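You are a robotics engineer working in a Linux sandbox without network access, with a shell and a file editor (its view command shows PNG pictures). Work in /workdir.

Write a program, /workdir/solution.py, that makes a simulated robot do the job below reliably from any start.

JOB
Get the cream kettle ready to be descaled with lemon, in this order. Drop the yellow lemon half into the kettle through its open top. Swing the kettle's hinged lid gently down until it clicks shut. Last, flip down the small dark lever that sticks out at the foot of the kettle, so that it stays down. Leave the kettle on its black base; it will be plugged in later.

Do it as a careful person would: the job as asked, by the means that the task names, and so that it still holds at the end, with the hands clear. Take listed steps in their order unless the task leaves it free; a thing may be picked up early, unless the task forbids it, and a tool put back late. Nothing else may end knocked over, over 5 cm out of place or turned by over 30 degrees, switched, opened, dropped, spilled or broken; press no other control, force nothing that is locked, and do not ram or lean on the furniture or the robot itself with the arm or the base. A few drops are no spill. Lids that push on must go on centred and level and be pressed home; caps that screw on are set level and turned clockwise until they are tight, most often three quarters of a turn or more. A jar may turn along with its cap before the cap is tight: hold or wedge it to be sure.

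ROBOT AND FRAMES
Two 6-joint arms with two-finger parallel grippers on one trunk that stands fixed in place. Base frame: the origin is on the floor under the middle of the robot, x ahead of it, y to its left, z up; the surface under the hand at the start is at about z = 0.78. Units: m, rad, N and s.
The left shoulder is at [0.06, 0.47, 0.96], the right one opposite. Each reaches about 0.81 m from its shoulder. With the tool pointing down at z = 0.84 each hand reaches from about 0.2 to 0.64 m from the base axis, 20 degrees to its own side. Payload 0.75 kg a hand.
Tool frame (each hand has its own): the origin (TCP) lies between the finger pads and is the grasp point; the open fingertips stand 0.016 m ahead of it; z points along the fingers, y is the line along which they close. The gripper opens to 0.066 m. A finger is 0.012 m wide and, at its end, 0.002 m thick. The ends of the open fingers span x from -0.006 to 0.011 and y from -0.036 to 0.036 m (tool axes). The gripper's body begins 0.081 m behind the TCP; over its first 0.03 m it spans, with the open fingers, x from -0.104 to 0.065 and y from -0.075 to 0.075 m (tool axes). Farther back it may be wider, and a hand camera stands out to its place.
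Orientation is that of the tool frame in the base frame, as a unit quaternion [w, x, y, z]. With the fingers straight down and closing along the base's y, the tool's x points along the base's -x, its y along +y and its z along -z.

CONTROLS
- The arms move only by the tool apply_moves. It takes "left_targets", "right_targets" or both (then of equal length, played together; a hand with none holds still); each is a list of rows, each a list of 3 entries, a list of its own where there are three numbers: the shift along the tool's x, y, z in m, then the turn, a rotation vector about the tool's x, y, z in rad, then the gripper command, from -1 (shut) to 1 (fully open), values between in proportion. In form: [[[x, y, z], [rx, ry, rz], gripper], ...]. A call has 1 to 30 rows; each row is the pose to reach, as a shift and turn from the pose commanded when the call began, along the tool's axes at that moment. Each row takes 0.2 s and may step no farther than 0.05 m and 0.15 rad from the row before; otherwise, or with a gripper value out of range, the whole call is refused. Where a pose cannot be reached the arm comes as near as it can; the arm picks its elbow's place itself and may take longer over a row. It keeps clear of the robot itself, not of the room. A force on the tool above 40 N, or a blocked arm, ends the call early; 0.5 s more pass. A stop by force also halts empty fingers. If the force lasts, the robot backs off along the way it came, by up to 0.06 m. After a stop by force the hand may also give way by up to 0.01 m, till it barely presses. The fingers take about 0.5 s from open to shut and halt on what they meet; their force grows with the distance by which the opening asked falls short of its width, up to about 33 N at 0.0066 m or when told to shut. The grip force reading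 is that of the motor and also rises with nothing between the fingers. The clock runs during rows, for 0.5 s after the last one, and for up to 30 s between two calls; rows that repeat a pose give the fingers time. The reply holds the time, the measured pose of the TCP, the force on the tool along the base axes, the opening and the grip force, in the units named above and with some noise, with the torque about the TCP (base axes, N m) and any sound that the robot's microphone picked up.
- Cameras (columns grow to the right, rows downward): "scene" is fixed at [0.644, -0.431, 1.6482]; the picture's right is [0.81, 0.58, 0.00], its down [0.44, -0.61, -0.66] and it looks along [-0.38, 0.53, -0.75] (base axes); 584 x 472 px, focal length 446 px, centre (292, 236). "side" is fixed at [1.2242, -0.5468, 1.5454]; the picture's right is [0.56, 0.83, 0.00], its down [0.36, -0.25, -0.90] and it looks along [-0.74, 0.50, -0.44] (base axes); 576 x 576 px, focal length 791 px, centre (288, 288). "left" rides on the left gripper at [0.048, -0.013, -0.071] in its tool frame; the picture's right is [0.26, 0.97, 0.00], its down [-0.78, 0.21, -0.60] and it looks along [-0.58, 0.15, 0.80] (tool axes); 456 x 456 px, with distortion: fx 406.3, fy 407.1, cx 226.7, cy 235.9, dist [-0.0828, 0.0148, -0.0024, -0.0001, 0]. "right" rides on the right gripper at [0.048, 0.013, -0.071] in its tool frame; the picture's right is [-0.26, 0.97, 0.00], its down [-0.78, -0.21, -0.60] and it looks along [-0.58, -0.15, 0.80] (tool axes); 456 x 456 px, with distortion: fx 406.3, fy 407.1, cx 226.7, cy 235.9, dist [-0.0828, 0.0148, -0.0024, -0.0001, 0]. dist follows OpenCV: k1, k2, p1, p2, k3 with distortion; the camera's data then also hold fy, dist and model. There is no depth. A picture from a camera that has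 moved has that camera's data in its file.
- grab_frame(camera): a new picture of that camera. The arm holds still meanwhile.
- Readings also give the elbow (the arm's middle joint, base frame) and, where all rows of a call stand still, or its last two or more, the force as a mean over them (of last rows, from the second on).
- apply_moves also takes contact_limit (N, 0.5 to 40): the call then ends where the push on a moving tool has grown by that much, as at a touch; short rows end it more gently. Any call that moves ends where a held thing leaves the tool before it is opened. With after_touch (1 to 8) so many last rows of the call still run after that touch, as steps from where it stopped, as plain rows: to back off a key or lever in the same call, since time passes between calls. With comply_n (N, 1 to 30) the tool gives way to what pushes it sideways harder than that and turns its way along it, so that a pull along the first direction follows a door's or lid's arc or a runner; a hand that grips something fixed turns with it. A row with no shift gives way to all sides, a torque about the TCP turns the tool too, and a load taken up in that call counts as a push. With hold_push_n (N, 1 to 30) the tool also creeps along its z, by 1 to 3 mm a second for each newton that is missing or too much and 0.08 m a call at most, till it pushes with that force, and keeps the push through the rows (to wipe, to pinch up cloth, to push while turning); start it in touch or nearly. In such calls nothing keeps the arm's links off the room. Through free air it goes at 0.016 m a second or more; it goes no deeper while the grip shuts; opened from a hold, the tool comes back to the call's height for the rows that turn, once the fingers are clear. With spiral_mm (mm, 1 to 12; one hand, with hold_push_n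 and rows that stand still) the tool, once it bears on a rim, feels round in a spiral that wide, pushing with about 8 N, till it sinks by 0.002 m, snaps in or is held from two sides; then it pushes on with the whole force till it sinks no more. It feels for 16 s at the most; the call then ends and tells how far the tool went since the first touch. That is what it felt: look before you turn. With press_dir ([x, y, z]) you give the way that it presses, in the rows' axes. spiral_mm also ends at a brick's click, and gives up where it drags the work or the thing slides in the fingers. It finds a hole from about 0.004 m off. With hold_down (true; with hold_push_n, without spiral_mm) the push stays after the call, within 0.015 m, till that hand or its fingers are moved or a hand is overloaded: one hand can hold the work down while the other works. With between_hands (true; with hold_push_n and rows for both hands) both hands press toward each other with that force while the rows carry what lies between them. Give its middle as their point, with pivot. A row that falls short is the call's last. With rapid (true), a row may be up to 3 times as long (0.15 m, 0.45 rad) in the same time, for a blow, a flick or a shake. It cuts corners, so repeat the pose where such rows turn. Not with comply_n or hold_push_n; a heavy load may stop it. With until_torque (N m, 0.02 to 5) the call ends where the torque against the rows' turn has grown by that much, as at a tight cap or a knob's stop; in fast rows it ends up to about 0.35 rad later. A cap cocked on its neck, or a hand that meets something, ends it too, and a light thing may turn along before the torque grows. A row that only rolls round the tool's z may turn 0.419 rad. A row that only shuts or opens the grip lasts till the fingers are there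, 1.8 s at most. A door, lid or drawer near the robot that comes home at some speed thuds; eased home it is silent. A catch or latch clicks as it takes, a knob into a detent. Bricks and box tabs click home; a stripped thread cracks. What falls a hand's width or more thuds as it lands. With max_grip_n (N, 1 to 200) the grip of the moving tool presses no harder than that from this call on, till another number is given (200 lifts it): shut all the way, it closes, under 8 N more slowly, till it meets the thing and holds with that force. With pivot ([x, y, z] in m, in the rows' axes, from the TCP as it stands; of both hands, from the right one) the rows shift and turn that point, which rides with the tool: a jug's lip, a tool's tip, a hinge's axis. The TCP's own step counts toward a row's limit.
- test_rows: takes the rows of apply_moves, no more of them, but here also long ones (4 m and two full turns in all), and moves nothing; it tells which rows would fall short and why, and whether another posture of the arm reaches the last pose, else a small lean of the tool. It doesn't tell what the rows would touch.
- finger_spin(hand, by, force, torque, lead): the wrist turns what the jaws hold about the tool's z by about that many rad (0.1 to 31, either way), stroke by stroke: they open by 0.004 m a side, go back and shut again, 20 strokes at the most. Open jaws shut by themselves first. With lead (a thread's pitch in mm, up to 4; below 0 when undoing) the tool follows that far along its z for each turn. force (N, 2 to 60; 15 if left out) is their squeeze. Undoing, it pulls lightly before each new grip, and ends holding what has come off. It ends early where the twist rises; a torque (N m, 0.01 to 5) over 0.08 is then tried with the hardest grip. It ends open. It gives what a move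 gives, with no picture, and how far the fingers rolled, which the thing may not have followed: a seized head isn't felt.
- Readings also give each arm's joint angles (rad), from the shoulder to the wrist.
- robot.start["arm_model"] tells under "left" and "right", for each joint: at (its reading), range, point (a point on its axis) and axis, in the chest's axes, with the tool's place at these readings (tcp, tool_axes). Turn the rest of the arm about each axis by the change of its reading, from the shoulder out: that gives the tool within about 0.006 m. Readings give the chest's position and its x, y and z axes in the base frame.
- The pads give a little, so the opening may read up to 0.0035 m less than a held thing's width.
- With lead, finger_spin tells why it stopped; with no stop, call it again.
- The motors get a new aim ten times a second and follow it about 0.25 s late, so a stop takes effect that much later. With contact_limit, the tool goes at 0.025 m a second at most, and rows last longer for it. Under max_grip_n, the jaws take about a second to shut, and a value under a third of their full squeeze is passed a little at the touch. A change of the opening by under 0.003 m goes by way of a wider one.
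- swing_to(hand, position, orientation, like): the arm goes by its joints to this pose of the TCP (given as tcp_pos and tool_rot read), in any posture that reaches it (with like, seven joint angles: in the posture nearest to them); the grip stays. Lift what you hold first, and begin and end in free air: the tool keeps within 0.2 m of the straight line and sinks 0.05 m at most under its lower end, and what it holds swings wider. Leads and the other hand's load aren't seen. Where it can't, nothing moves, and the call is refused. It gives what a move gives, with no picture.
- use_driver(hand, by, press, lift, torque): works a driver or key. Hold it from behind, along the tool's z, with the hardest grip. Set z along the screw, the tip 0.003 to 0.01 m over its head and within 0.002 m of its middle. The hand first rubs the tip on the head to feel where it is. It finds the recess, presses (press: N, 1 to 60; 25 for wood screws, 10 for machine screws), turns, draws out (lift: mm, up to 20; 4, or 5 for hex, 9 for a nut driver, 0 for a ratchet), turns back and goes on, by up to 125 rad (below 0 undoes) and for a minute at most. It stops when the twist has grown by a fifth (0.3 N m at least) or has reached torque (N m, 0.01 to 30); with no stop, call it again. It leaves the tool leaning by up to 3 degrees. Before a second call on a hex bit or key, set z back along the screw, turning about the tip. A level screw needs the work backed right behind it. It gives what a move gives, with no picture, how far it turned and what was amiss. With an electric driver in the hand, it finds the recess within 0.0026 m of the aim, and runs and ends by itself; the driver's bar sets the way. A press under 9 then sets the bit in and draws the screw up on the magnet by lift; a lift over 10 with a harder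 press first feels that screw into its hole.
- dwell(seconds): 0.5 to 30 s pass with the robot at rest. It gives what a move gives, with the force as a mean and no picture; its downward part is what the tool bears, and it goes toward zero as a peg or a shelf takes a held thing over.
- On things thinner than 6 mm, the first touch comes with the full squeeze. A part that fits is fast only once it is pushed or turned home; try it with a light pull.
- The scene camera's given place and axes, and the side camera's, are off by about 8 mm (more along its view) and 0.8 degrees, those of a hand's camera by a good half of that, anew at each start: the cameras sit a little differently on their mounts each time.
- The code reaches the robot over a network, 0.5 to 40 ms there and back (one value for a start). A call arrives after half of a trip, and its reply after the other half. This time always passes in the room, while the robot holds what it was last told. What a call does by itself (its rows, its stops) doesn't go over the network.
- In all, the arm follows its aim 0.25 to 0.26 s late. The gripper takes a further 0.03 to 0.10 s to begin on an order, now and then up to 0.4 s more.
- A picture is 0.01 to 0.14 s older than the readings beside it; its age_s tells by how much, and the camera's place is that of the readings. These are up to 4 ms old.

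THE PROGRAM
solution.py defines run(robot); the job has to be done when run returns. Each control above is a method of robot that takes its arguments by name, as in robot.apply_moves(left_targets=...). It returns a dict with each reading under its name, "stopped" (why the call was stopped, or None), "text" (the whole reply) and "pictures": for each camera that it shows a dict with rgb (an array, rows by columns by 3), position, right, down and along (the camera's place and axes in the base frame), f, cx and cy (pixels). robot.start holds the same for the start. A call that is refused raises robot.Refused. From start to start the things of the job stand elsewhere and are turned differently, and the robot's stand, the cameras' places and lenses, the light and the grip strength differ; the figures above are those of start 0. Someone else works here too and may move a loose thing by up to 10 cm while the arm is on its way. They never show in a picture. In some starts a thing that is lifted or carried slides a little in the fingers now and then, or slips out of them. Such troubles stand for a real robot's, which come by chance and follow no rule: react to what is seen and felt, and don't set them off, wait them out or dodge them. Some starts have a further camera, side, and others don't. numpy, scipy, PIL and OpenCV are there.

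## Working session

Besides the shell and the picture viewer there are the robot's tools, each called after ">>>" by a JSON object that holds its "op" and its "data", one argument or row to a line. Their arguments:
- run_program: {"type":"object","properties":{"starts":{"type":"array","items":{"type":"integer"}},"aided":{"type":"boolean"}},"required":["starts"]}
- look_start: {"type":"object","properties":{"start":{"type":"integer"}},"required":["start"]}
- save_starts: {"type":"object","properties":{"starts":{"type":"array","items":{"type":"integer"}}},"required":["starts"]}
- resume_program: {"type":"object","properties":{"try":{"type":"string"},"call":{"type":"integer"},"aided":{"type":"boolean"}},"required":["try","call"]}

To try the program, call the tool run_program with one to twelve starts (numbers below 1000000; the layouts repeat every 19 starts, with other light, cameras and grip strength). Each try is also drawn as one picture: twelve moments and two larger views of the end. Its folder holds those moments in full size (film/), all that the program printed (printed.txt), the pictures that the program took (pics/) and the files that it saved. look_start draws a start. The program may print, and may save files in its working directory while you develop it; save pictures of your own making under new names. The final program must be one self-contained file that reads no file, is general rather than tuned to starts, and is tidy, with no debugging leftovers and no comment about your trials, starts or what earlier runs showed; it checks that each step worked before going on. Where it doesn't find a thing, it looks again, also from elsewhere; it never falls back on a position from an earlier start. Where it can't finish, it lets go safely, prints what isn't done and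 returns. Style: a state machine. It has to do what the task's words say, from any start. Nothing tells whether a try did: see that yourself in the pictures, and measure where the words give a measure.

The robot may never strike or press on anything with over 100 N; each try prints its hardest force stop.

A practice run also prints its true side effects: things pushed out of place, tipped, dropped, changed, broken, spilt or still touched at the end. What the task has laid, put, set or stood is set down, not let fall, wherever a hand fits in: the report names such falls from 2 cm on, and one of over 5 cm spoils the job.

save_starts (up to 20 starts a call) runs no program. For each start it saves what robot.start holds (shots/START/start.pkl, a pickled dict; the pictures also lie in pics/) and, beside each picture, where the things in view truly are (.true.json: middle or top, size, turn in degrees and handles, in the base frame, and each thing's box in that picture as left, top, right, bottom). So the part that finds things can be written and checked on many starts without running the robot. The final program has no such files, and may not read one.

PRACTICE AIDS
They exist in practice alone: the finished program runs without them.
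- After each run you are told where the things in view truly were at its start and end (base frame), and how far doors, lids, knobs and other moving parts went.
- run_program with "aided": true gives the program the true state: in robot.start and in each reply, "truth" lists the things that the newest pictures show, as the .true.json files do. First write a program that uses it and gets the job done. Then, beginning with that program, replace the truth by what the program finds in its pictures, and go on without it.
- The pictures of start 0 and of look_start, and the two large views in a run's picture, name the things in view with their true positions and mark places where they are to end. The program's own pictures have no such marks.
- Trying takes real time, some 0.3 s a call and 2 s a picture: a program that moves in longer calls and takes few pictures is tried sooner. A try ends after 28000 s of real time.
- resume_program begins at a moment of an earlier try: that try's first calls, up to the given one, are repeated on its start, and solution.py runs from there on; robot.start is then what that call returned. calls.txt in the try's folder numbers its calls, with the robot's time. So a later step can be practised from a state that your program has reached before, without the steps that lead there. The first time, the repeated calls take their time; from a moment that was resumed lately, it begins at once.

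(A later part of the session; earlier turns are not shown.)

View /workdir/viz/m.png

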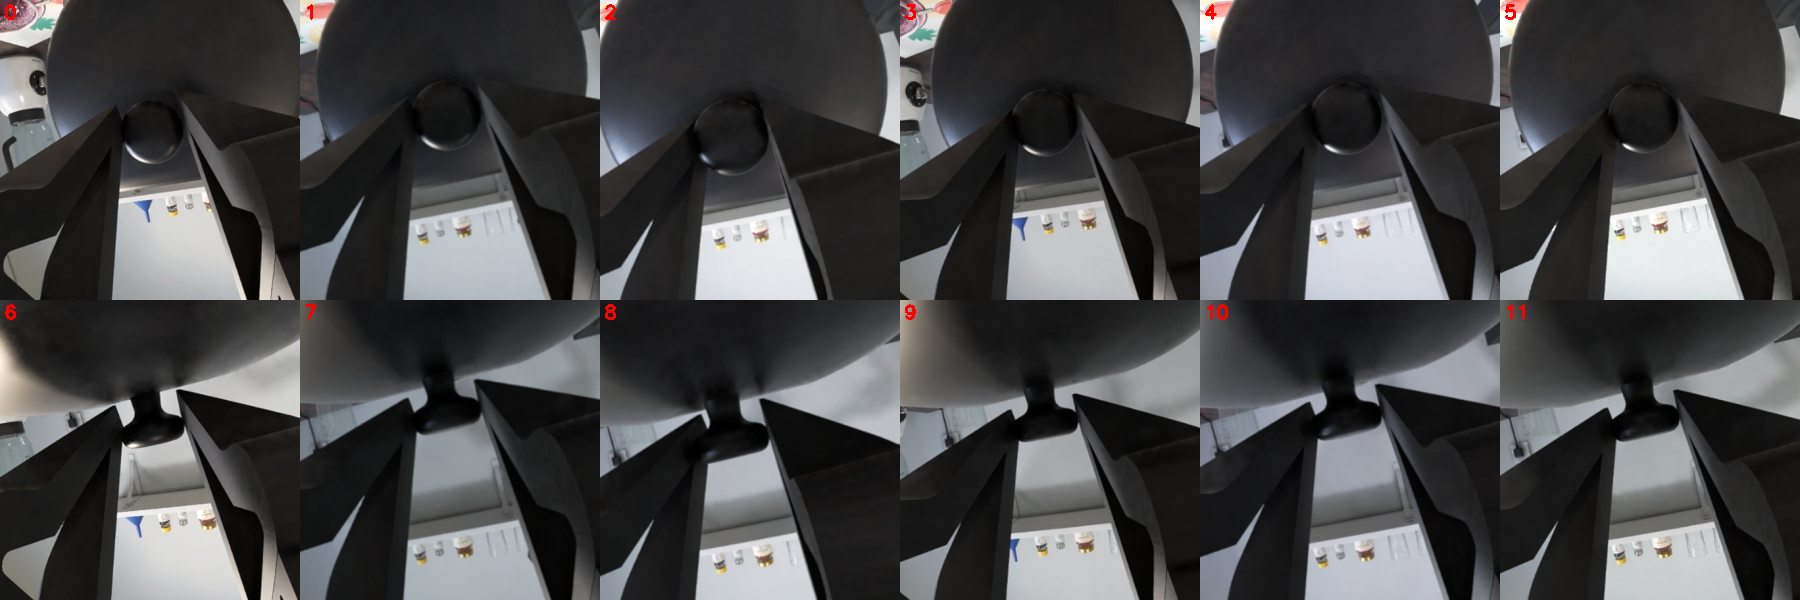

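```bash
cd /workdir && wc -l src/*.py && cat src/30_job.py
```

```text
  513 src/10_vision.py
  324 src/20_motion.py
  420 src/30_job.py
 1257 total


# ----------------------------------------------------------------------- job

class State(Enum):
    FIND_KETTLE = auto()
    FIND_LEMON = auto()
    REACH_LEMON = auto()
    GRASP_LEMON = auto()
    CARRY_LEMON = auto()
    DROP_LEMON = auto()
    CHECK_LEMON = auto()
    CHECK_LID = auto()
    GRASP_KNOB = auto()
    SWING_LID = auto()
    CHECK_LEVER = auto()
    PRESS_LEVER = auto()
    RECOVER = auto()
    FINISH = auto()


Step = namedtuple("Step", "entry undone")

STEPS = (Step(State.FIND_LEMON, "the lemon is not in the kettle"),
         Step(State.CHECK_LID, "the lid is not shut"),
         Step(State.CHECK_LEVER, "the lever is not down"))
MOST_VISITS = 10

# Points in the tool frame, grip forces in N, and the openings that a held thing gives.
FINGERTIPS = np.array([0.0035, 0, 0.016])
LEMON_HOVER, LEMON_NEAR = np.array([-0.045, 0, 0.125]), np.array([-0.012, 0, 0.052])
KNOB_PINCH, KNOB_NEAR, KNOB_FAR = (np.array([0.003, 0, 0.007 + gap]) for gap in (0, 0.016, 0.04))
PRESS_POINT = np.array([0.0084, 0, 0.016])
LEMON_GRIP, LEMON_WIDTHS = 14, (0.02, 0.06)
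KNOB_GRIP, KNOB_WIDTHS = 5, (0.015, 0.028)
KNOB_OPENING = 0.046
TIP_HEIGHT = 0.004


class Job:
    """The state machine. Each state is a method that gives the next state."""

    def __init__(self, robot):
        self.robot = robot
        self.arms = [Arm(robot, "left"), Arm(robot, "right")]
        self.cameras = {name: View(picture).camera for name, picture in robot.start["pictures"].items()
                        if name not in ("left", "right")}
        self.kettle = self.lemon = self.picked_at = self.trouble = None
        self.empty_places = []
        self.dropped_in = False
        self.steps_done = 0
        self.visits = Counter()

    def run(self):
        state = State.FIND_KETTLE
        while state is not State.FINISH and self.visits[state] < MOST_VISITS:
            self.visits[state] += 1
            try:
                state = getattr(self, state.name.lower())()
            except (Setback, self.robot.Refused) as trouble:
                print(f"{state.name}: {trouble}")
                self.trouble, state = trouble, State.RECOVER
        self.finish()

    def next_step(self):
        self.steps_done += 1
        for arm in self.arms:
            arm.clicks = 0
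        return STEPS[self.steps_done].entry if self.steps_done < len(STEPS) else State.FINISH

    # Looking, and choosing an arm

    def fixed_views(self):
        return {name: (View(self.robot.grab_frame(camera=name)["pictures"][name]), camera)
                for name, camera in self.cameras.items()}

    def surveys(self):
        """Ever more views of the counter: as things are, with the arms aside, then from the hands."""
        yield self.fixed_views()
        for arm in self.arms:
            arm.park(self.kettle)
        yield self.fixed_views()
        for arm, place in itertools.product(self.arms, ((0.2, 35), (0.3, 60), (0.4, 45), (0.36, 15))):
            self.engage(arm).travel(arm.lookout(*place), self.kettle)
            yield {arm.side: arm.look()}

    def engage(self, arm):
        """Make this the working arm, and park the other."""
        for other in self.arms:
            if other is not arm:
                other.park(self.kettle)
        self.arm = arm
        return arm

    def assign(self, routes_for, near, kettle, with_fingers=True):
        """The arm nearest to a point that can follow one of routes_for(arm), and that route."""
        for arm in sorted(self.arms, key=lambda arm: np.linalg.norm(arm.shoulder - near)):
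            route = arm.choose(routes_for(arm), kettle, with_fingers=with_fingers)
            if route is not None:
                return self.engage(arm), route
        raise Setback("neither hand can get there")

    def overlooks(self, arm, rolled):
        """Stances in which the hand's camera shows the whole kettle, from a new angle after each setback."""
        foot = self.kettle.foot
        for swerve in np.roll((0, 8, -8), self.visits[State.RECOVER]):
            azimuth = arm.bearing_to(foot) + swerve
            if rolled:
                yield [shifted(stance(foot, azimuth, 62, -150 * arm.outward), 0.36, 0.18)]
            else:
                yield [shifted(stance(foot, azimuth, 15), 0.34, 0.23)]

    def overlook(self, rolled, without=()):
        arm = self.arm
        if not arm.mount_known:
            arm.find_mount(self.kettle)
        route = arm.choose(self.overlooks(arm, rolled), self.kettle)
        if route is None:
            raise Setback(f"the {arm.side} hand can't get a view of the kettle")
        arm.travel(route[0], self.kettle)
        return arm.sight(self.kettle, 0.016, 2.8, without)

    def find_kettle(self):
        angles = (self.kettle.lid, self.kettle.lever) if self.kettle else (LID_OPEN, 0.0)
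        for views in self.surveys():
            fits = {name: search_kettle(*seen, *angles) for name, seen in views.items()}
            frames = {name: frame for name, (frame, quality) in fits.items() if quality > GOOD_FIT}
            if frames:
                best = frames[max(frames, key=lambda name: fits[name][1])]
                frames = {name: frame for name, frame in frames.items() if np.abs(frame - best).max() < 0.1}
                mean = np.mean(list(frames.values()), axis=0)
                self.kettle = Kettle(pose(turn("z", bearing(mean[:3, 0])), mean[:3, 3]), *angles)
                for name in frames.keys() & self.cameras.keys():
                    self.cameras[name] = self.kettle.frame @ inverse(frames[name]) @ self.cameras[name]
                return STEPS[self.steps_done].entry
        print("The kettle is nowhere in sight.")
        return State.FINISH

    # The lemon

    def lemons_outside(self, view, camera):
        """What may be the lemon, but for places that two close looks have shown to be empty."""
        return [(foot, blob) for foot, blob in find_lemons(view, camera)
                if not self.kettle.in_line_with_mouth(view, camera, blob)
                and sum(np.linalg.norm(foot - place) < 0.02 for place in self.empty_places) < 2]

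    def find_lemon(self):
        for views in self.surveys():
            found = [foot for seen in views.values() for foot, _ in self.lemons_outside(*seen)]
            if found:
                self.lemon = min(found, key=lambda foot: np.linalg.norm(foot - self.kettle.foot))
                return State.REACH_LEMON
        if self.dropped_in:
            return self.next_step()
        if self.picked_at is not None and self.visits[State.CHECK_LEMON] < 2:
            return State.CHECK_LEMON
        print("The lemon is nowhere in sight.")
        return State.FINISH

    def at_lemon(self, angles, held_at):
        return stance(self.lemon + TIP_HEIGHT * UP, *angles, held_at)

    def grasps(self, arm):
        """Routes down to the lemon. With the hand rolled over, its camera looks straight down on it."""
        for roll, tilt, swerve in itertools.product((-180, 0), (20, 32, 45), (-20, -35, -55, -75, 0, 25, 50)):
            angles = arm.bearing_to(self.lemon) + swerve * arm.outward, tilt, roll * arm.outward
            yield [self.at_lemon(angles, held_at) for held_at in (LEMON_HOVER, LEMON_NEAR, FINGERTIPS)]

    def spot_lemon(self):
        """Correct the lemon's place from the hand's view. Gives by how much, or None if it isn't seen."""
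        view, camera = self.arm.look()
        found = self.lemons_outside(view, camera)
        if not found:
            self.empty_places.append(self.lemon)
            return None
        foot, blob = found[0]
        if blob.whole:
            foot = fit_lemon(view, camera, foot, blob)
        rise = np.clip(0.7 * (foot[2] - COUNTER_Z), -0.006, 0.007)
        before, self.lemon, self.dropped_in = self.lemon, np.r_[foot[:2], COUNTER_Z + rise], False
        return np.linalg.norm((self.lemon - before)[:2])

    def reach_lemon(self):
        spout_side = self.kettle.foot + 0.2 * heading(self.kettle.facing)
        sighted = None
        for _ in range(4):
            arm, route = self.assign(self.grasps, spout_side, self.kettle)
            if arm is not sighted:
                self.overlook(rolled=route[0][5] != 0)
                sighted = arm
            arm.travel(route[0], self.kettle)
            change = self.spot_lemon()
            if change is None:
                break
            if change < 0.025:
                return State.GRASP_LEMON
        return State.FIND_LEMON

    def grasp_lemon(self):
        arm = self.arm
        angles = arm.at[3:]
        arm.follow([self.at_lemon(angles, LEMON_NEAR)], STEADY)
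        change = self.spot_lemon()
        if change is None or change > 0.015:
            arm.withdraw(0.08, 0.02)
            return State.FIND_LEMON if change is None else State.REACH_LEMON
        self.picked_at = self.at_lemon(angles, FINGERTIPS)
        arm.creep_to(shifted(self.picked_at, up=0.022), 0.004)
        arm.creep_to(self.picked_at, 0.004)
        arm.relax()
        arm.grip(0, LEMON_GRIP)
        if not arm.holds(LEMON_WIDTHS):
            raise Setback("the fingers missed the lemon")
        arm.withdraw(0.05, 0.0)
        return State.CARRY_LEMON

    def drops(self):
        """Routes that bring the fingertips just over the kettle's open top, clear of its lid."""
        arm, kettle = self.arm, self.kettle
        point = kettle.mouth + 0.006 * heading(kettle.facing)
        for height, tilt, swerve in itertools.product((0.03, 0.045), (42, 50, 58, 66, 74), (-12, -20, 0)):
            azimuth = arm.bearing_to(point) + swerve * arm.outward
            over = stance(point + height * UP, azimuth, tilt, self.picked_at[5], FINGERTIPS)
            yield [shifted(over, 0.04, 0.13), shifted(over, 0.015, 0.03), over]

    def carry_lemon(self):
        arm = self.arm
        route = arm.choose(self.drops(), self.kettle)
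        if route is None:
            raise Setback("the hand can't get over the kettle")
        arm.travel(route[0], self.kettle, STEADY)
        arm.step_to(route[0], 0.4)
        arm.follow(route[1:], STEADY)
        arm.creep_to(route[-1], 0.005)
        return State.DROP_LEMON

    def drop_lemon(self):
        arm = self.arm
        if not arm.holds(LEMON_WIDTHS):
            raise Setback("the lemon has left the fingers")
        view, camera = arm.look()
        self.dropped_in = any(self.kettle.in_line_with_mouth(view, camera, blob) for blob in view.yellow_blobs())
        arm.grip(FULL_OPENING)
        return State.CHECK_LEMON

    def peeks(self, arm):
        """Stances in which the hand's camera looks down into the kettle."""
        for back, up, tilt in ((0.04, 0.12, 50), (0.055, 0.125, 58), (0.068, 0.13, 64)):
            azimuth = arm.bearing_to(self.kettle.foot) - 12 * arm.outward
            at = stance(self.kettle.mouth, azimuth, tilt, -175 * arm.outward, arm.mount[:3, 3])
            yield [shifted(at, up, back)]

    def check_lemon(self):
        arm = self.arm
        route = arm.choose(self.peeks(arm), self.kettle)
        if route is not None:
            arm.travel(route[0], self.kettle, STEADY)
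            if self.kettle.shows_lemon(*arm.sight(self.kettle, 0.008, 2)):
                return self.next_step()
        return State.FIND_LEMON

    # The lid

    def at_knob(self, angle, angles, held_at=KNOB_PINCH):
        return stance(self.kettle.knob(angle), *angles, held_at)

    def swings(self, arm):
        """Routes along the knob's arc, with the fingers closing along the hinge, or nearly."""
        for swerve, tilt in ((0, 55), (6, 55), (6, 60), (12, 60), (18, 60), (-8, 55), (-16, 55)):
            angles = self.kettle.facing + swerve * arm.outward, tilt, 0
            yield [self.at_knob(angle, angles) for angle in np.linspace(self.kettle.lid, 0, 5)]

    def assign_lid(self):
        behind = self.kettle.foot - 0.2 * heading(self.kettle.facing)
        return self.assign(self.swings, behind, Kettle(self.kettle.frame, lid=0), with_fingers=False)

    def check_lid(self):
        kettle = self.kettle
        arm, _ = self.assign_lid()
        if not self.visits[State.GRASP_KNOB]:
            self.overlook(rolled=False)
            return State.GRASP_KNOB
        seen = self.overlook(rolled=False, without=(LID, KNOB))
        angles = [*range(12), *range(12, 80, 2), LID_OPEN]
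        kettle.lid, _ = kettle.likeliest(*seen, (LID, KNOB), [(angle, kettle.lever) for angle in angles])
        if kettle.lid > LID_OPEN - 5:
            kettle.lid = LID_OPEN
        if kettle.lid <= 4 and (arm.clicks or self.visits[State.SWING_LID] > 1):
            kettle.lid = 0.0
            return self.next_step()
        return State.GRASP_KNOB

    def grasp_knob(self):
        kettle = self.kettle
        arm, route = self.assign_lid()
        angles = route[0][3:]
        arm.travel(shifted(route[0], 0.025, 0.15), kettle)
        arm.sight(kettle, 0.012, 2.8)
        arm.follow([self.at_knob(kettle.lid, angles, KNOB_FAR)], STEADY)
        arm.sight(kettle, 0.005, 0.7)
        arm.grip(KNOB_OPENING)
        arm.creep_to(self.at_knob(kettle.lid, angles, KNOB_NEAR), 0.003)
        arm.sight(kettle, 0.003, 0.4)
        arm.creep_to(route[0])
        arm.relax()
        arm.grip(0, KNOB_GRIP)
        for _ in range(3):
            # Too shallow a pinch loses the knob, and too deep a one jams the fingertips on the lid.
            error = apply(inverse(arm.tool), kettle.knob(kettle.lid)) - KNOB_PINCH
            if np.hypot(error[0], error[2]) < 0.0016:
                break
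            arm.grip(KNOB_WIDTHS[1] + 0.004)
            arm.lead += arm.tool[:3, :3] @ (error * [1, 0, 1])
            arm.follow([arm.at], GENTLE)
            arm.grip(0, KNOB_GRIP)
        if not arm.holds(KNOB_WIDTHS):
            raise Setback("the fingers missed the knob")
        return State.SWING_LID

    def swing_lid(self):
        arm, kettle = self.arm, self.kettle
        pinch = apply(arm.tool, KNOB_PINCH)
        angle = min(range(int(LID_OPEN) + 1), key=lambda angle: np.linalg.norm(kettle.knob(angle) - pinch))
        arm.at = np.r_[arm.tool[:3, 3], arm.at[3:]]
        offset = arm.at[:3] - kettle.knob(angle)
        arm.clicks = 0
        while angle > -7 and arm.holds(KNOB_WIDTHS) and not (arm.clicks and angle < 10):
            step = 6 if angle > 12 else 2
            angle -= step
            arm.lead = Rotation.from_rotvec(step * kettle.frame[:3, 1], degrees=True).apply(arm.lead)
            arm.step_to(stance(kettle.knob(angle) + offset, *arm.at[3:]))
        kettle.lid = 0.0
        arm.relax()
        self.let_go()
        return State.CHECK_LID

    # The lever

    def presses(self, arm):
        """Routes from a stance that shows the lever to one with the fingertips on it."""
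        inward = self.kettle.facing + LEVER_BEARING - 180
        for swerve, tilt in itertools.product((0, -15, 15, -30, 30), (45, 55)):
            press = stance(self.kettle.paddle(0), inward + swerve, tilt, 0, PRESS_POINT)
            yield [shifted(press, 0.06, 0.09), shifted(press, 0.03, 0.045), press]

    def check_lever(self):
        kettle = self.kettle
        arm, route = self.assign(self.presses, kettle.paddle(0), kettle, with_fingers=False)
        arm.travel(route[0], kettle)
        seen = arm.sight(kettle, 0.012, 2.8, without=(LEVER,))
        _, angle = kettle.likeliest(*seen, (LEVER,), [(kettle.lid, angle) for angle in range(-2, 18)])
        if angle > LEVER_DOWN / 2 and (arm.clicks or self.visits[State.PRESS_LEVER] > 1):
            kettle.lever = LEVER_DOWN
            return self.next_step()
        kettle.lever = LEVER_DOWN if angle > LEVER_DOWN / 2 else 0.0
        return State.PRESS_LEVER

    def press_lever(self):
        kettle = self.kettle
        arm, (_, near, press) = self.assign(self.presses, kettle.paddle(0), kettle, with_fingers=False)
        arm.follow([near], STEADY)
        arm.sight(kettle, 0.005, 1)
        arm.grip(0, KNOB_GRIP)
        arm.follow([shifted(press, 0.02, 0.005)], STEADY)
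        arm.creep_to(shifted(press, up=0.008), 0.002)
        arm.clicks = 0
        for depth in np.arange(0, 0.025, 0.003):
            arm.step_to(shifted(press, up=-depth), share=np.array([0.5, 0.5, 0]))
            if arm.clicks:
                break
        arm.withdraw(0.05, 0.01)
        arm.grip(FULL_OPENING)
        return State.CHECK_LEVER

    # Setbacks and the end

    def holds_lemon(self):
        return self.steps_done == 0 and self.arm.holds(LEMON_WIDTHS)

    def let_go(self):
        """Open the working hand and draw it away from what it was at."""
        arm = self.arm
        if self.steps_done < 2:
            arm.grip(KNOB_OPENING if self.steps_done == 1 else FULL_OPENING)
        if arm.at[2] < TRAVEL_Z - 0.03:
            arm.withdraw(0.05, 0.05 * np.sin(np.radians(arm.at[4])))
        arm.grip(FULL_OPENING)

    def recover(self):
        if self.holds_lemon():
            return State.CARRY_LEMON
        if self.steps_done == 1 and self.arm.holds(KNOB_WIDTHS):
            return State.SWING_LID
        self.let_go()
        if isinstance(self.trouble, KettleLost) or self.kettle is None:
            self.arm.forget_errors()
            return State.FIND_KETTLE
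        return STEPS[self.steps_done].entry

    def put_lemon_back(self):
        self.arm.travel(shifted(self.picked_at, up=0.06), self.kettle, STEADY)
        self.arm.creep_to(self.picked_at, 0.004)

    def finish(self):
        try:
            if self.holds_lemon():
                self.put_lemon_back()
            if self.arm.opening < FULL_OPENING:
                self.let_go()
            for arm in self.arms:
                arm.park(self.kettle)
        except (Setback, self.robot.Refused) as trouble:
            print(f"The hands are not parked: {trouble}")
        for step in STEPS[self.steps_done:]:
            print(f"Not done: {step.undone}.")


def run(robot):
    Job(robot).run()
```

```bash
cd /workdir && cat src/20_motion.py; cat dev/build.sh; cat dev/wrap.py
```

```text
class Kettle:
    """Where the kettle stands, and the angles of its lid and lever."""

    def __init__(self, frame, lid=LID_OPEN, lever=0.0):
        self.frame, self.lid, self.lever = frame, lid, lever

    @property
    def foot(self):
        return self.frame[:3, 3]

    @property
    def mouth(self):
        return self.foot + RIM_Z * UP

    @property
    def facing(self):
        return bearing(self.frame[:3, 0])

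    def knob(self, angle):
        return apply(self.frame @ lid_frame(angle), KNOB_CENTRE)

    def paddle(self, angle):
        return apply(self.frame @ lever_frame(angle), PADDLE_TOP)

    def clearance(self, points):
        points = apply(inverse(self.frame), points)
        handle_and_spout = np.vstack([HANDLE_SPINE, [0.07, 0, RIM_Z - 0.005]])
        return min(BODY_SOLID.distance(points).min(), BASE_SOLID.distance(points).min(),
                   LID_SOLID.distance(points, lid_frame(self.lid)).min(),
                   PADDLE_SOLID.distance(points, lever_frame(self.lever)).min(),
                   np.linalg.norm(points[:, None] - handle_and_spout, axis=2).min() - HANDLE_RADIUS)

    def in_line_with_mouth(self, view, camera, blob):
        eye, ray = camera[:3, 3], view.ray(camera, blob.centre)
        crossing = eye + ray * (self.mouth[2] - eye[2]) / min(ray[2], -1e-6)
        return np.linalg.norm(crossing - self.mouth) < RIM_RADIUS

    def shows_lemon(self, view, camera):
        return yellow_share(view, camera, self.foot + INNER_FLOOR) > 0.012

    def likeliest(self, view, camera, parts, settings):
        """The (lid, lever) angles among the settings at which these parts fit the view best."""
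        camera = inverse(self.frame) @ camera

        def support(setting):
            edges = kettle_outline(camera[:3, 3], *setting)
            return view.support(camera, edges[np.isin(edges[:, 10], parts)], least=20)

        return max(settings, key=support)


# ---------------------------------------------------------------------- arms
# A stance is [x, y, z, azimuth, tilt, roll]: the fingers lean from straight down
# by tilt toward the azimuth, and the hand is rolled about them. A route is a
# list of stances.

Pace = namedtuple("Pace", "shift turn")

BRISK, STEADY, GENTLE = Pace(0.03, 8.0), Pace(0.018, 4.5), Pace(0.005, 2.0)
ARM_LINK, HAND_LENGTH = 0.303, 0.2
TRAVEL_Z = COUNTER_Z + 0.38
SAG, SLACK, MOST_LEAD = 0.002, 0.0008, 0.025
HAND_BODY = np.array(
    [(x, y, z) for x, half in ((-0.104, 0.03), (-0.07, 0.035), (-0.035, 0.06), (0, 0.075),
                               (0.033, 0.06), (0.065, 0.03))
     for y in np.linspace(-half, half, 5) for z in (-0.081, -0.111)]
    + list(itertools.product((-0.04, 0.04), (-0.04, 0.04), (-0.15, -0.2))))


class Setback(Exception):
    """A step did not go as it should."""


class KettleLost(Setback):
    """A hand's camera does not show the kettle where it was thought to be."""


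def stance(point, azimuth, tilt, roll=0.0, held_at=(0, 0, 0)):
    """The stance that brings the tool's point held_at to the given point."""
    at = np.r_[point, azimuth, tilt, roll].astype(float)
    at[:3] -= tool_frame(at)[:3, :3] @ held_at
    return at


def tool_frame(at):
    return pose(turn("ZYZ", [at[3], 180 - at[4], at[5]]), at[:3])


def shifted(at, up=0.0, back=0.0):
    return at + np.r_[up * UP - back * heading(at[3]), 0, 0, 0]


def raised(at, height):
    return shifted(at, up=max(height - at[2], 0))


def fill_in(route, pace):
    """The stances along a route, one step apart, without the first."""
    path = []
    for start, end in zip(route, route[1:]):
        steps = max(np.linalg.norm((end - start)[:3]) / pace.shift,
                    np.linalg.norm((end - start)[3:]) / pace.turn, 1)
        path += list(np.linspace(start, end, int(np.ceil(steps)) + 1)[1:])
    return path


def steps_between(start, end):
    """Poses up to the end one, each within a row's reach of the one before."""
    shift = end[:3, 3] - start[:3, 3]
    spin = Rotation.from_matrix(end[:3, :3] @ start[:3, :3].T).as_rotvec()
    count = int(max(np.linalg.norm(shift) / 0.036, np.linalg.norm(spin) / 0.145)) + 1
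    return [nudge(np.r_[shift, spin] * step / count, start[:3, 3]) @ start for step in range(1, count + 1)]


class Arm:
    """One arm and its camera.

    Stances are true poses. The readings differ from them by errors that sight()
    measures, and the command must lead the readings to overcome the joints' friction.
    """

    def __init__(self, robot, side):
        self.robot, self.side = robot, side
        self.outward = 1 if side == "left" else -1
        self.shoulder = np.add(robot.start["chest position"], robot.start["arm_model"][side]["point"][1])
        self.take_reading(robot.start)
        self.forget_errors()
        self.command, self.lead, self.opening = self.reading, np.zeros(3), FULL_OPENING
        self.at = stance(self.reading[:3, 3], bearing(-self.reading[:3, 0]), 0)
        self.parking = self.lookout(0.26, 10)
        self.given_mount = inverse(self.reading) @ View(robot.start["pictures"][side]).camera
        self.mount, self.finger_pictures = self.given_mount, []
        self.clicks = 0

    # Readings

    def take_reading(self, reply):
        w, x, y, z = reply[self.side + "_tool_rot"]
        self.reading = pose(Rotation.from_quat([x, y, z, w]).as_matrix(), reply[self.side + "_tcp_pos"])
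        self.width = reply[self.side + "_grip_width"]

    def listen(self, reply):
        self.clicks += sum("heard" in line and "click" in line for line in reply["text"].splitlines())

    def forget_errors(self):
        self.turn_error, self.shift_error = np.eye(3), np.zeros(3)

    @property
    def tool(self):
        return pose(self.turn_error @ self.reading[:3, :3], self.reading[:3, 3] + self.shift_error)

    @property
    def mount_known(self):
        return self.mount is not self.given_mount

    def as_read(self, at):
        return pose(self.turn_error.T @ tool_frame(at)[:3, :3], at[:3] - self.shift_error)

    def bearing_to(self, point):
        return bearing(point - self.shoulder)

    def holds(self, widths):
        return self.opening == 0 and widths[0] < self.width < widths[1]

    # Seeing

    def picture(self):
        reply = self.robot.grab_frame(camera=self.side)
        self.listen(reply)
        return reply["pictures"][self.side]

    def look(self):
        """A new view from the hand, and the camera's true pose."""
        view = View(self.picture())
        view.cover(self.mount, finger_corners(self.width))
        self.reading = view.camera @ inverse(self.given_mount)
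        return view, self.tool @ self.mount

    def find_mount(self, kettle):
        """Find the camera's place on the hand from the open fingers, with the backdrops averaged out."""
        for inward, tilt in ((10, 30), (15, 55), (30, 65), (40, 45), (0, 65), (-15, 55), (20, 10)):
            self.travel(self.lookout(0.24 + 0.002 * tilt, inward, tilt), kettle)
            self.finger_pictures.append(self.picture())
            if len(self.finger_pictures) >= 4:
                blend = np.mean([picture["rgb"] for picture in self.finger_pictures], axis=0)
                fit = View(dict(self.finger_pictures[0], rgb=blend)).align(
                    self.given_mount, lambda eye: finger_outline(self.width), self.given_mount[:3, 3], 0.004, 0.35)
                if fit.quality > 0.5:
                    self.mount = fit.camera
                if fit.quality > 0.65:
                    return

    def sight(self, kettle, shift_doubt, turn_doubt, without=()):
        """Measure the readings' errors on the kettle. Gives the view and the camera's true pose."""
        def outline(eye):
            edges = kettle_outline(eye, kettle.lid, kettle.lever)
            return edges[~np.isin(edges[:, 10], without)]

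        view, camera = self.look()
        local = inverse(kettle.frame)
        fit = view.align(local @ camera, outline, apply(local, self.tool[:3, 3]), shift_doubt, turn_doubt)
        if fit.quality < GOOD_FIT:
            raise KettleLost(f"the {self.side} camera doesn't show the kettle as expected")
        tool = kettle.frame @ fit.camera @ inverse(self.mount)
        self.turn_error = tool[:3, :3] @ self.reading[:3, :3].T
        self.shift_error = tool[:3, 3] - self.reading[:3, 3]
        return view, kettle.frame @ fit.camera

    # Planning

    def reaches(self, at, spare):
        """Whether the joints can take this stance with so much stretch, and a degree per cm, to spare."""
        unrolled = self.as_read(np.r_[at[:5], 0])
        wrist = apply(unrolled, [0, 0, -HAND_LENGTH]) - self.shoulder
        span = np.linalg.norm(wrist)
        if not 0.15 < span < 2 * ARM_LINK - spare:
            return False
        rise, bend = np.degrees([np.arcsin(wrist[2] / span), np.arccos(span / (2 * ARM_LINK))])
        hand = turn("ZY", [bearing(wrist), 90 - rise + bend]).T @ unrolled[:3, :3]
        pitch = np.degrees(np.arccos(hand[2, 2]))
        spin, roll = bearing(hand[:, 2]), bearing(hand[2] * [-1, 1, 1]) + at[5]
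        return min(pitch - 8, 126 - pitch, 125 - abs(spin), 175 - abs(roll), rise + bend - 11) > 100 * spare

    def room(self, path, kettle, with_fingers):
        """How near the hand comes to the kettle along a path."""
        points = HAND_BODY
        if with_fingers:
            points = np.vstack([points] + [np.linspace(corners[:4], corners[4:], 5).reshape(-1, 3)
                                           for corners in finger_corners(self.width)])
        return kettle.clearance(np.vstack([apply(tool_frame(at), points) for at in path]))

    def choose(self, routes, kettle, spares=(0.05, 0.03, 0.015), with_fingers=True):
        """The first route with ample room and stretch to spare, else the roomiest that will do."""
        paths = [(route, [at for at in (route[0], *fill_in(route, BRISK)) if at is not self.at]) for route in routes]
        best, most = None, 0.002
        for spare, (route, path) in itertools.product(spares, paths):
            if all(self.reaches(at, spare) for at in path[::-1]):
                room = self.room(path, kettle, with_fingers) if kettle else np.inf
                if room > 0.016:
                    return route
                if room > most:
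                    best, most = route, room
        return best

    # Moving

    def follow(self, route, pace):
        poses = [self.command]
        for at in fill_in([self.at, *route], pace):
            poses += steps_between(poses[-1], pose(position=self.lead) @ self.as_read(at))
        self.at = route[-1]
        self.play(poses[1:] + poses[-1:])

    def play(self, poses, **options):
        for first in range(0, len(poses), 30):
            batch = poses[first:first + 30]
            rows = [[step[:3, 3].tolist(), Rotation.from_matrix(step[:3, :3]).as_rotvec().tolist(),
                     2 * self.opening / FULL_OPENING - 1] for step in inverse(self.command) @ batch]
            reply = self.robot.apply_moves(**{self.side + "_targets": rows}, **options)
            self.take_reading(reply)
            self.listen(reply)
            self.command = batch[-1]
            if reply["stopped"]:
                self.stay()
                raise Setback(f"the {self.side} arm stopped: {reply['stopped']}")

    def stay(self):
        """Take the pose in which the arm has come to rest as the commanded one."""
        def mismatch(angles):
            wrong = self.tool[:3, :3].T @ tool_frame(np.r_[0, 0, 0, angles])[:3, :3]
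            return np.r_[Rotation.from_matrix(wrong).as_rotvec(degrees=True), 0.05 * (angles - self.at[3:])]

        self.command, self.lead = self.reading, np.zeros(3)
        self.at = np.r_[self.tool[:3, 3], least_squares(mismatch, self.at[3:]).x]

    def grip(self, opening, force=200):
        self.opening = opening
        self.play([self.command] * 3, max_grip_n=force)

    def relax(self):
        """Lead the command by no more than the arm sags; friction keeps the tool where it is."""
        self.lead = SAG * UP
        self.follow([self.at], STEADY)

    def step_to(self, goal, share=0.8):
        """Make a short move, leading the command by a share of what the tool has fallen short."""
        short = self.at[:3] - self.tool[:3, 3]
        short -= np.clip(short, -SLACK, SLACK)
        self.lead = np.clip(self.lead + share * short, -MOST_LEAD, MOST_LEAD)
        self.follow([goal], GENTLE)

    def creep_to(self, goal, tolerance=0.002):
        for at in fill_in([self.at, goal], Pace(0.012, 5)):
            self.step_to(at)
        for _ in range(4):
            if np.linalg.norm(goal[:3] - self.tool[:3, 3]) > tolerance:
                self.step_to(goal, 1.0)

    def withdraw(self, up, back):
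        self.lead = np.zeros(3)
        self.follow([shifted(self.at, up, back)], STEADY)

    def travel(self, goal, kettle, pace=BRISK):
        """Go through free air, round the kettle."""
        up, over = raised(self.at, TRAVEL_Z), raised(goal, TRAVEL_Z)
        level = raised(self.at, goal[2]), raised(goal, self.at[2])
        back = shifted(self.at, 0.03, 0.1)
        ways = [[], level, [up], [over], [up, over], [back], [back, over], [up, self.parking]]
        route = self.choose([[self.at, *way, goal] for way in ways], kettle, spares=(0.004,))
        if route is None:
            raise Setback(f"the {self.side} hand has no clear way")
        self.lead = np.zeros(3)
        self.follow(route[1:], pace)

    def lookout(self, distance, inward, tilt=10):
        """A stance high over the counter, so far from the shoulder and turned so far inward."""
        azimuth = -inward * self.outward
        return stance([*(self.shoulder + distance * heading(azimuth))[:2], TRAVEL_Z], azimuth, tilt)

    def park(self, kettle):
        if not np.allclose(self.at, self.parking):
            self.travel(self.parking, kettle)
#!/bin/sh
cd /workdir
if [ "$1" = final ]; then cat src/10_vision.py src/20_motion.py src/30_job.py > solution.py
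else cat src/10_vision.py src/20_motion.py src/30_job.py dev/wrap.py $1 > solution.py; fi
python -m py_compile solution.py && wc -l solution.py


# ======================= development logging (not part of the final program)
import json as _json, pickle as _pickle, traceback as _tb, time as _time
_LOG = open("log.txt", "w"); _REC = []; _N = [0]; _TRUTH = {}
def _log(*a): print(*a, file=_LOG, flush=True)
def _things(r):
    t = r.get("truth")
    if t is None: return {}
    return {x["name"]: x for x in (t if isinstance(t, list) else t["things"])}
class _Spy:
    def __init__(s, robot): s._r = robot; s.start = robot.start; s.Refused = robot.Refused; s.job = None; s.n = 0; s.maxF = 0; _TRUTH.update(_things(robot.start))
    def __getattr__(s, name):
        f = getattr(s._r, name)
        def call(**kw):
            r = f(**kw); s.n += 1; _TRUTH.update(_things(r))
            extra = [l for l in r["text"].splitlines() if "heard" in l or "stop" in l]
            if name == "apply_moves":
                side = "left" if "left_targets" in kw else "right"
                a = [x for x in s.job.arms if x.side == side][0]
                s.maxF = max(s.maxF, np.linalg.norm(r[side + '_ft_force']))
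                p = np.array(r[side + "_tcp_pos"]) + a.shift_error
                _log(f"{s.n:3d} t={r['time']:.1f} {side[0]} n={len(kw[side + '_targets'])} p={p.round(4)} miss={((p - a.at[:3]) * 1000).round(1)} lead={(a.lead * 1000).round(1)} ang={a.at[3:].round(0)} w={r[side + '_grip_width']} gf={r[side + '_grip_force']} F={r[side + '_ft_force']}", r["stopped"] or "", *extra)
            else:
                _log(f"{s.n:3d} {list(kw.values())}", *extra, *[f"{k.split()[-1]}={v.get('handles', [v['centre']])[0] if 'lid' in k else v['centre']}/{v.get('now', v.get('tilt'))}" for k, v in _things(r).items() if k in ('lemon half', 'kettle', 'kettle lid', 'kettle switch')])
                if name == "grab_frame": s.last_pic = r["pictures"][kw["camera"]]
            return r
        return call
def _overlay(view, camera, edges, tag):
    im = cv2.resize(view.rgb[..., ::-1], None, fx=1.5, fy=1.5, interpolation=cv2.INTER_CUBIC)
    for p in view.project(camera, edges[:, :3]):
        if np.abs(p).max() < 2000: cv2.circle(im, tuple(int(v) for v in (p + 0.5) * 1.5), 1, (0, 0, 255), -1)
    _N[0] += 1; cv2.putText(im, tag, (4, 20), 0, 0.7, (0, 255, 0), 2); cv2.imwrite(f"fit{_N[0]:02d}.jpg", im)
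_align = View.align
def _spy_align(self, camera, outline, about, sd, td):
    fit = _align(self, camera, outline, about, sd, td)
    d = fit.camera @ inverse(camera)
    _log(f"    fit{_N[0] + 1:02d} q={fit.quality:.2f} shift={((apply(d, about) - about) * 1000).round(1)} turn={Rotation.from_matrix(d[:3, :3]).as_rotvec(degrees=True).round(1)}")
    _REC.append(dict(n=_N[0] + 1, rgb=self.rgb, covered=self.covered, focal=self.focal, middle=self.middle, guess=camera, about=about, sd=sd, td=td, fit=tuple(fit), lid=_JOB[0].kettle and _JOB[0].kettle.lid, lever=_JOB[0].kettle and _JOB[0].kettle.lever))
    _overlay(self, fit.camera, outline(fit.camera[:3, 3]), f"{_STATE[0]} {fit.quality:.2f}")
    return fit
View.align = _spy_align
_fit_lemon = fit_lemon
def fit_lemon(view, camera, foot, blob):
    r = _fit_lemon(view, camera, foot, blob); _log("    lemon ray", foot.round(4), "fit", r.round(4), "area", round(blob.area))
    _overlay(view, camera, r + LEMON_DOME, "lemon"); return r
_ys = yellow_share
def yellow_share(*a):
    r = _ys(*a); _log('    yellow share', round(r, 3)); return r
_lk = Kettle.likeliest
def _spy_lk(self, view, camera, parts, settings):
    r = _lk(self, view, camera, parts, settings); c = inverse(self.frame) @ camera; sup = []
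    for st in settings:
        e = kettle_outline(c[:3, 3], *st); sup.append(view.support(c, e[np.isin(e[:, 10], parts)], least=20))
    _log('    likeliest', r, round(max(sup), 2), np.round(sup[:20], 2).tolist()); return r
Kettle.likeliest = _spy_lk
_sk = search_kettle
def search_kettle(*a):
    r = _sk(*a); _log('    search', r[0] is not None and r[0][:2, 3].round(3), round(r[1], 2)); return r
_STATE = [""]; _JOB = [None]; _TRAIL = []
def _wrap(name):
    f = getattr(Job, name)
    def g(self):
        _STATE[0] = name; _log("==", name); _TRAIL.append(name); return f(self)
    setattr(Job, name, g)
for _s in State: _wrap(_s.name.lower())
def run(robot):
    spy = _Spy(robot); job = spy.job = _JOB[0] = Job(spy)
    try: job.run()
    except Exception: print(_tb.format_exc()[-1200:])
    _log('maxF', round(spy.maxF, 1)); print('maxF', round(spy.maxF, 1), end=' ')
    if job.kettle: _log("kettle", job.kettle.foot.round(4), round(job.kettle.facing, 1))
    print(" ".join(_TRAIL).replace("find_kettle find_lemon reach_lemon grasp_lemon carry_lemon drop_lemon check_lemon", "[LEMON]").replace("check_lid grasp_knob swing_lid check_lid", "[LID]").replace("check_lever press_lever check_lever finish", "[LEVER]")); _pickle.dump(_REC, open("fits.pkl", "wb"))
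```

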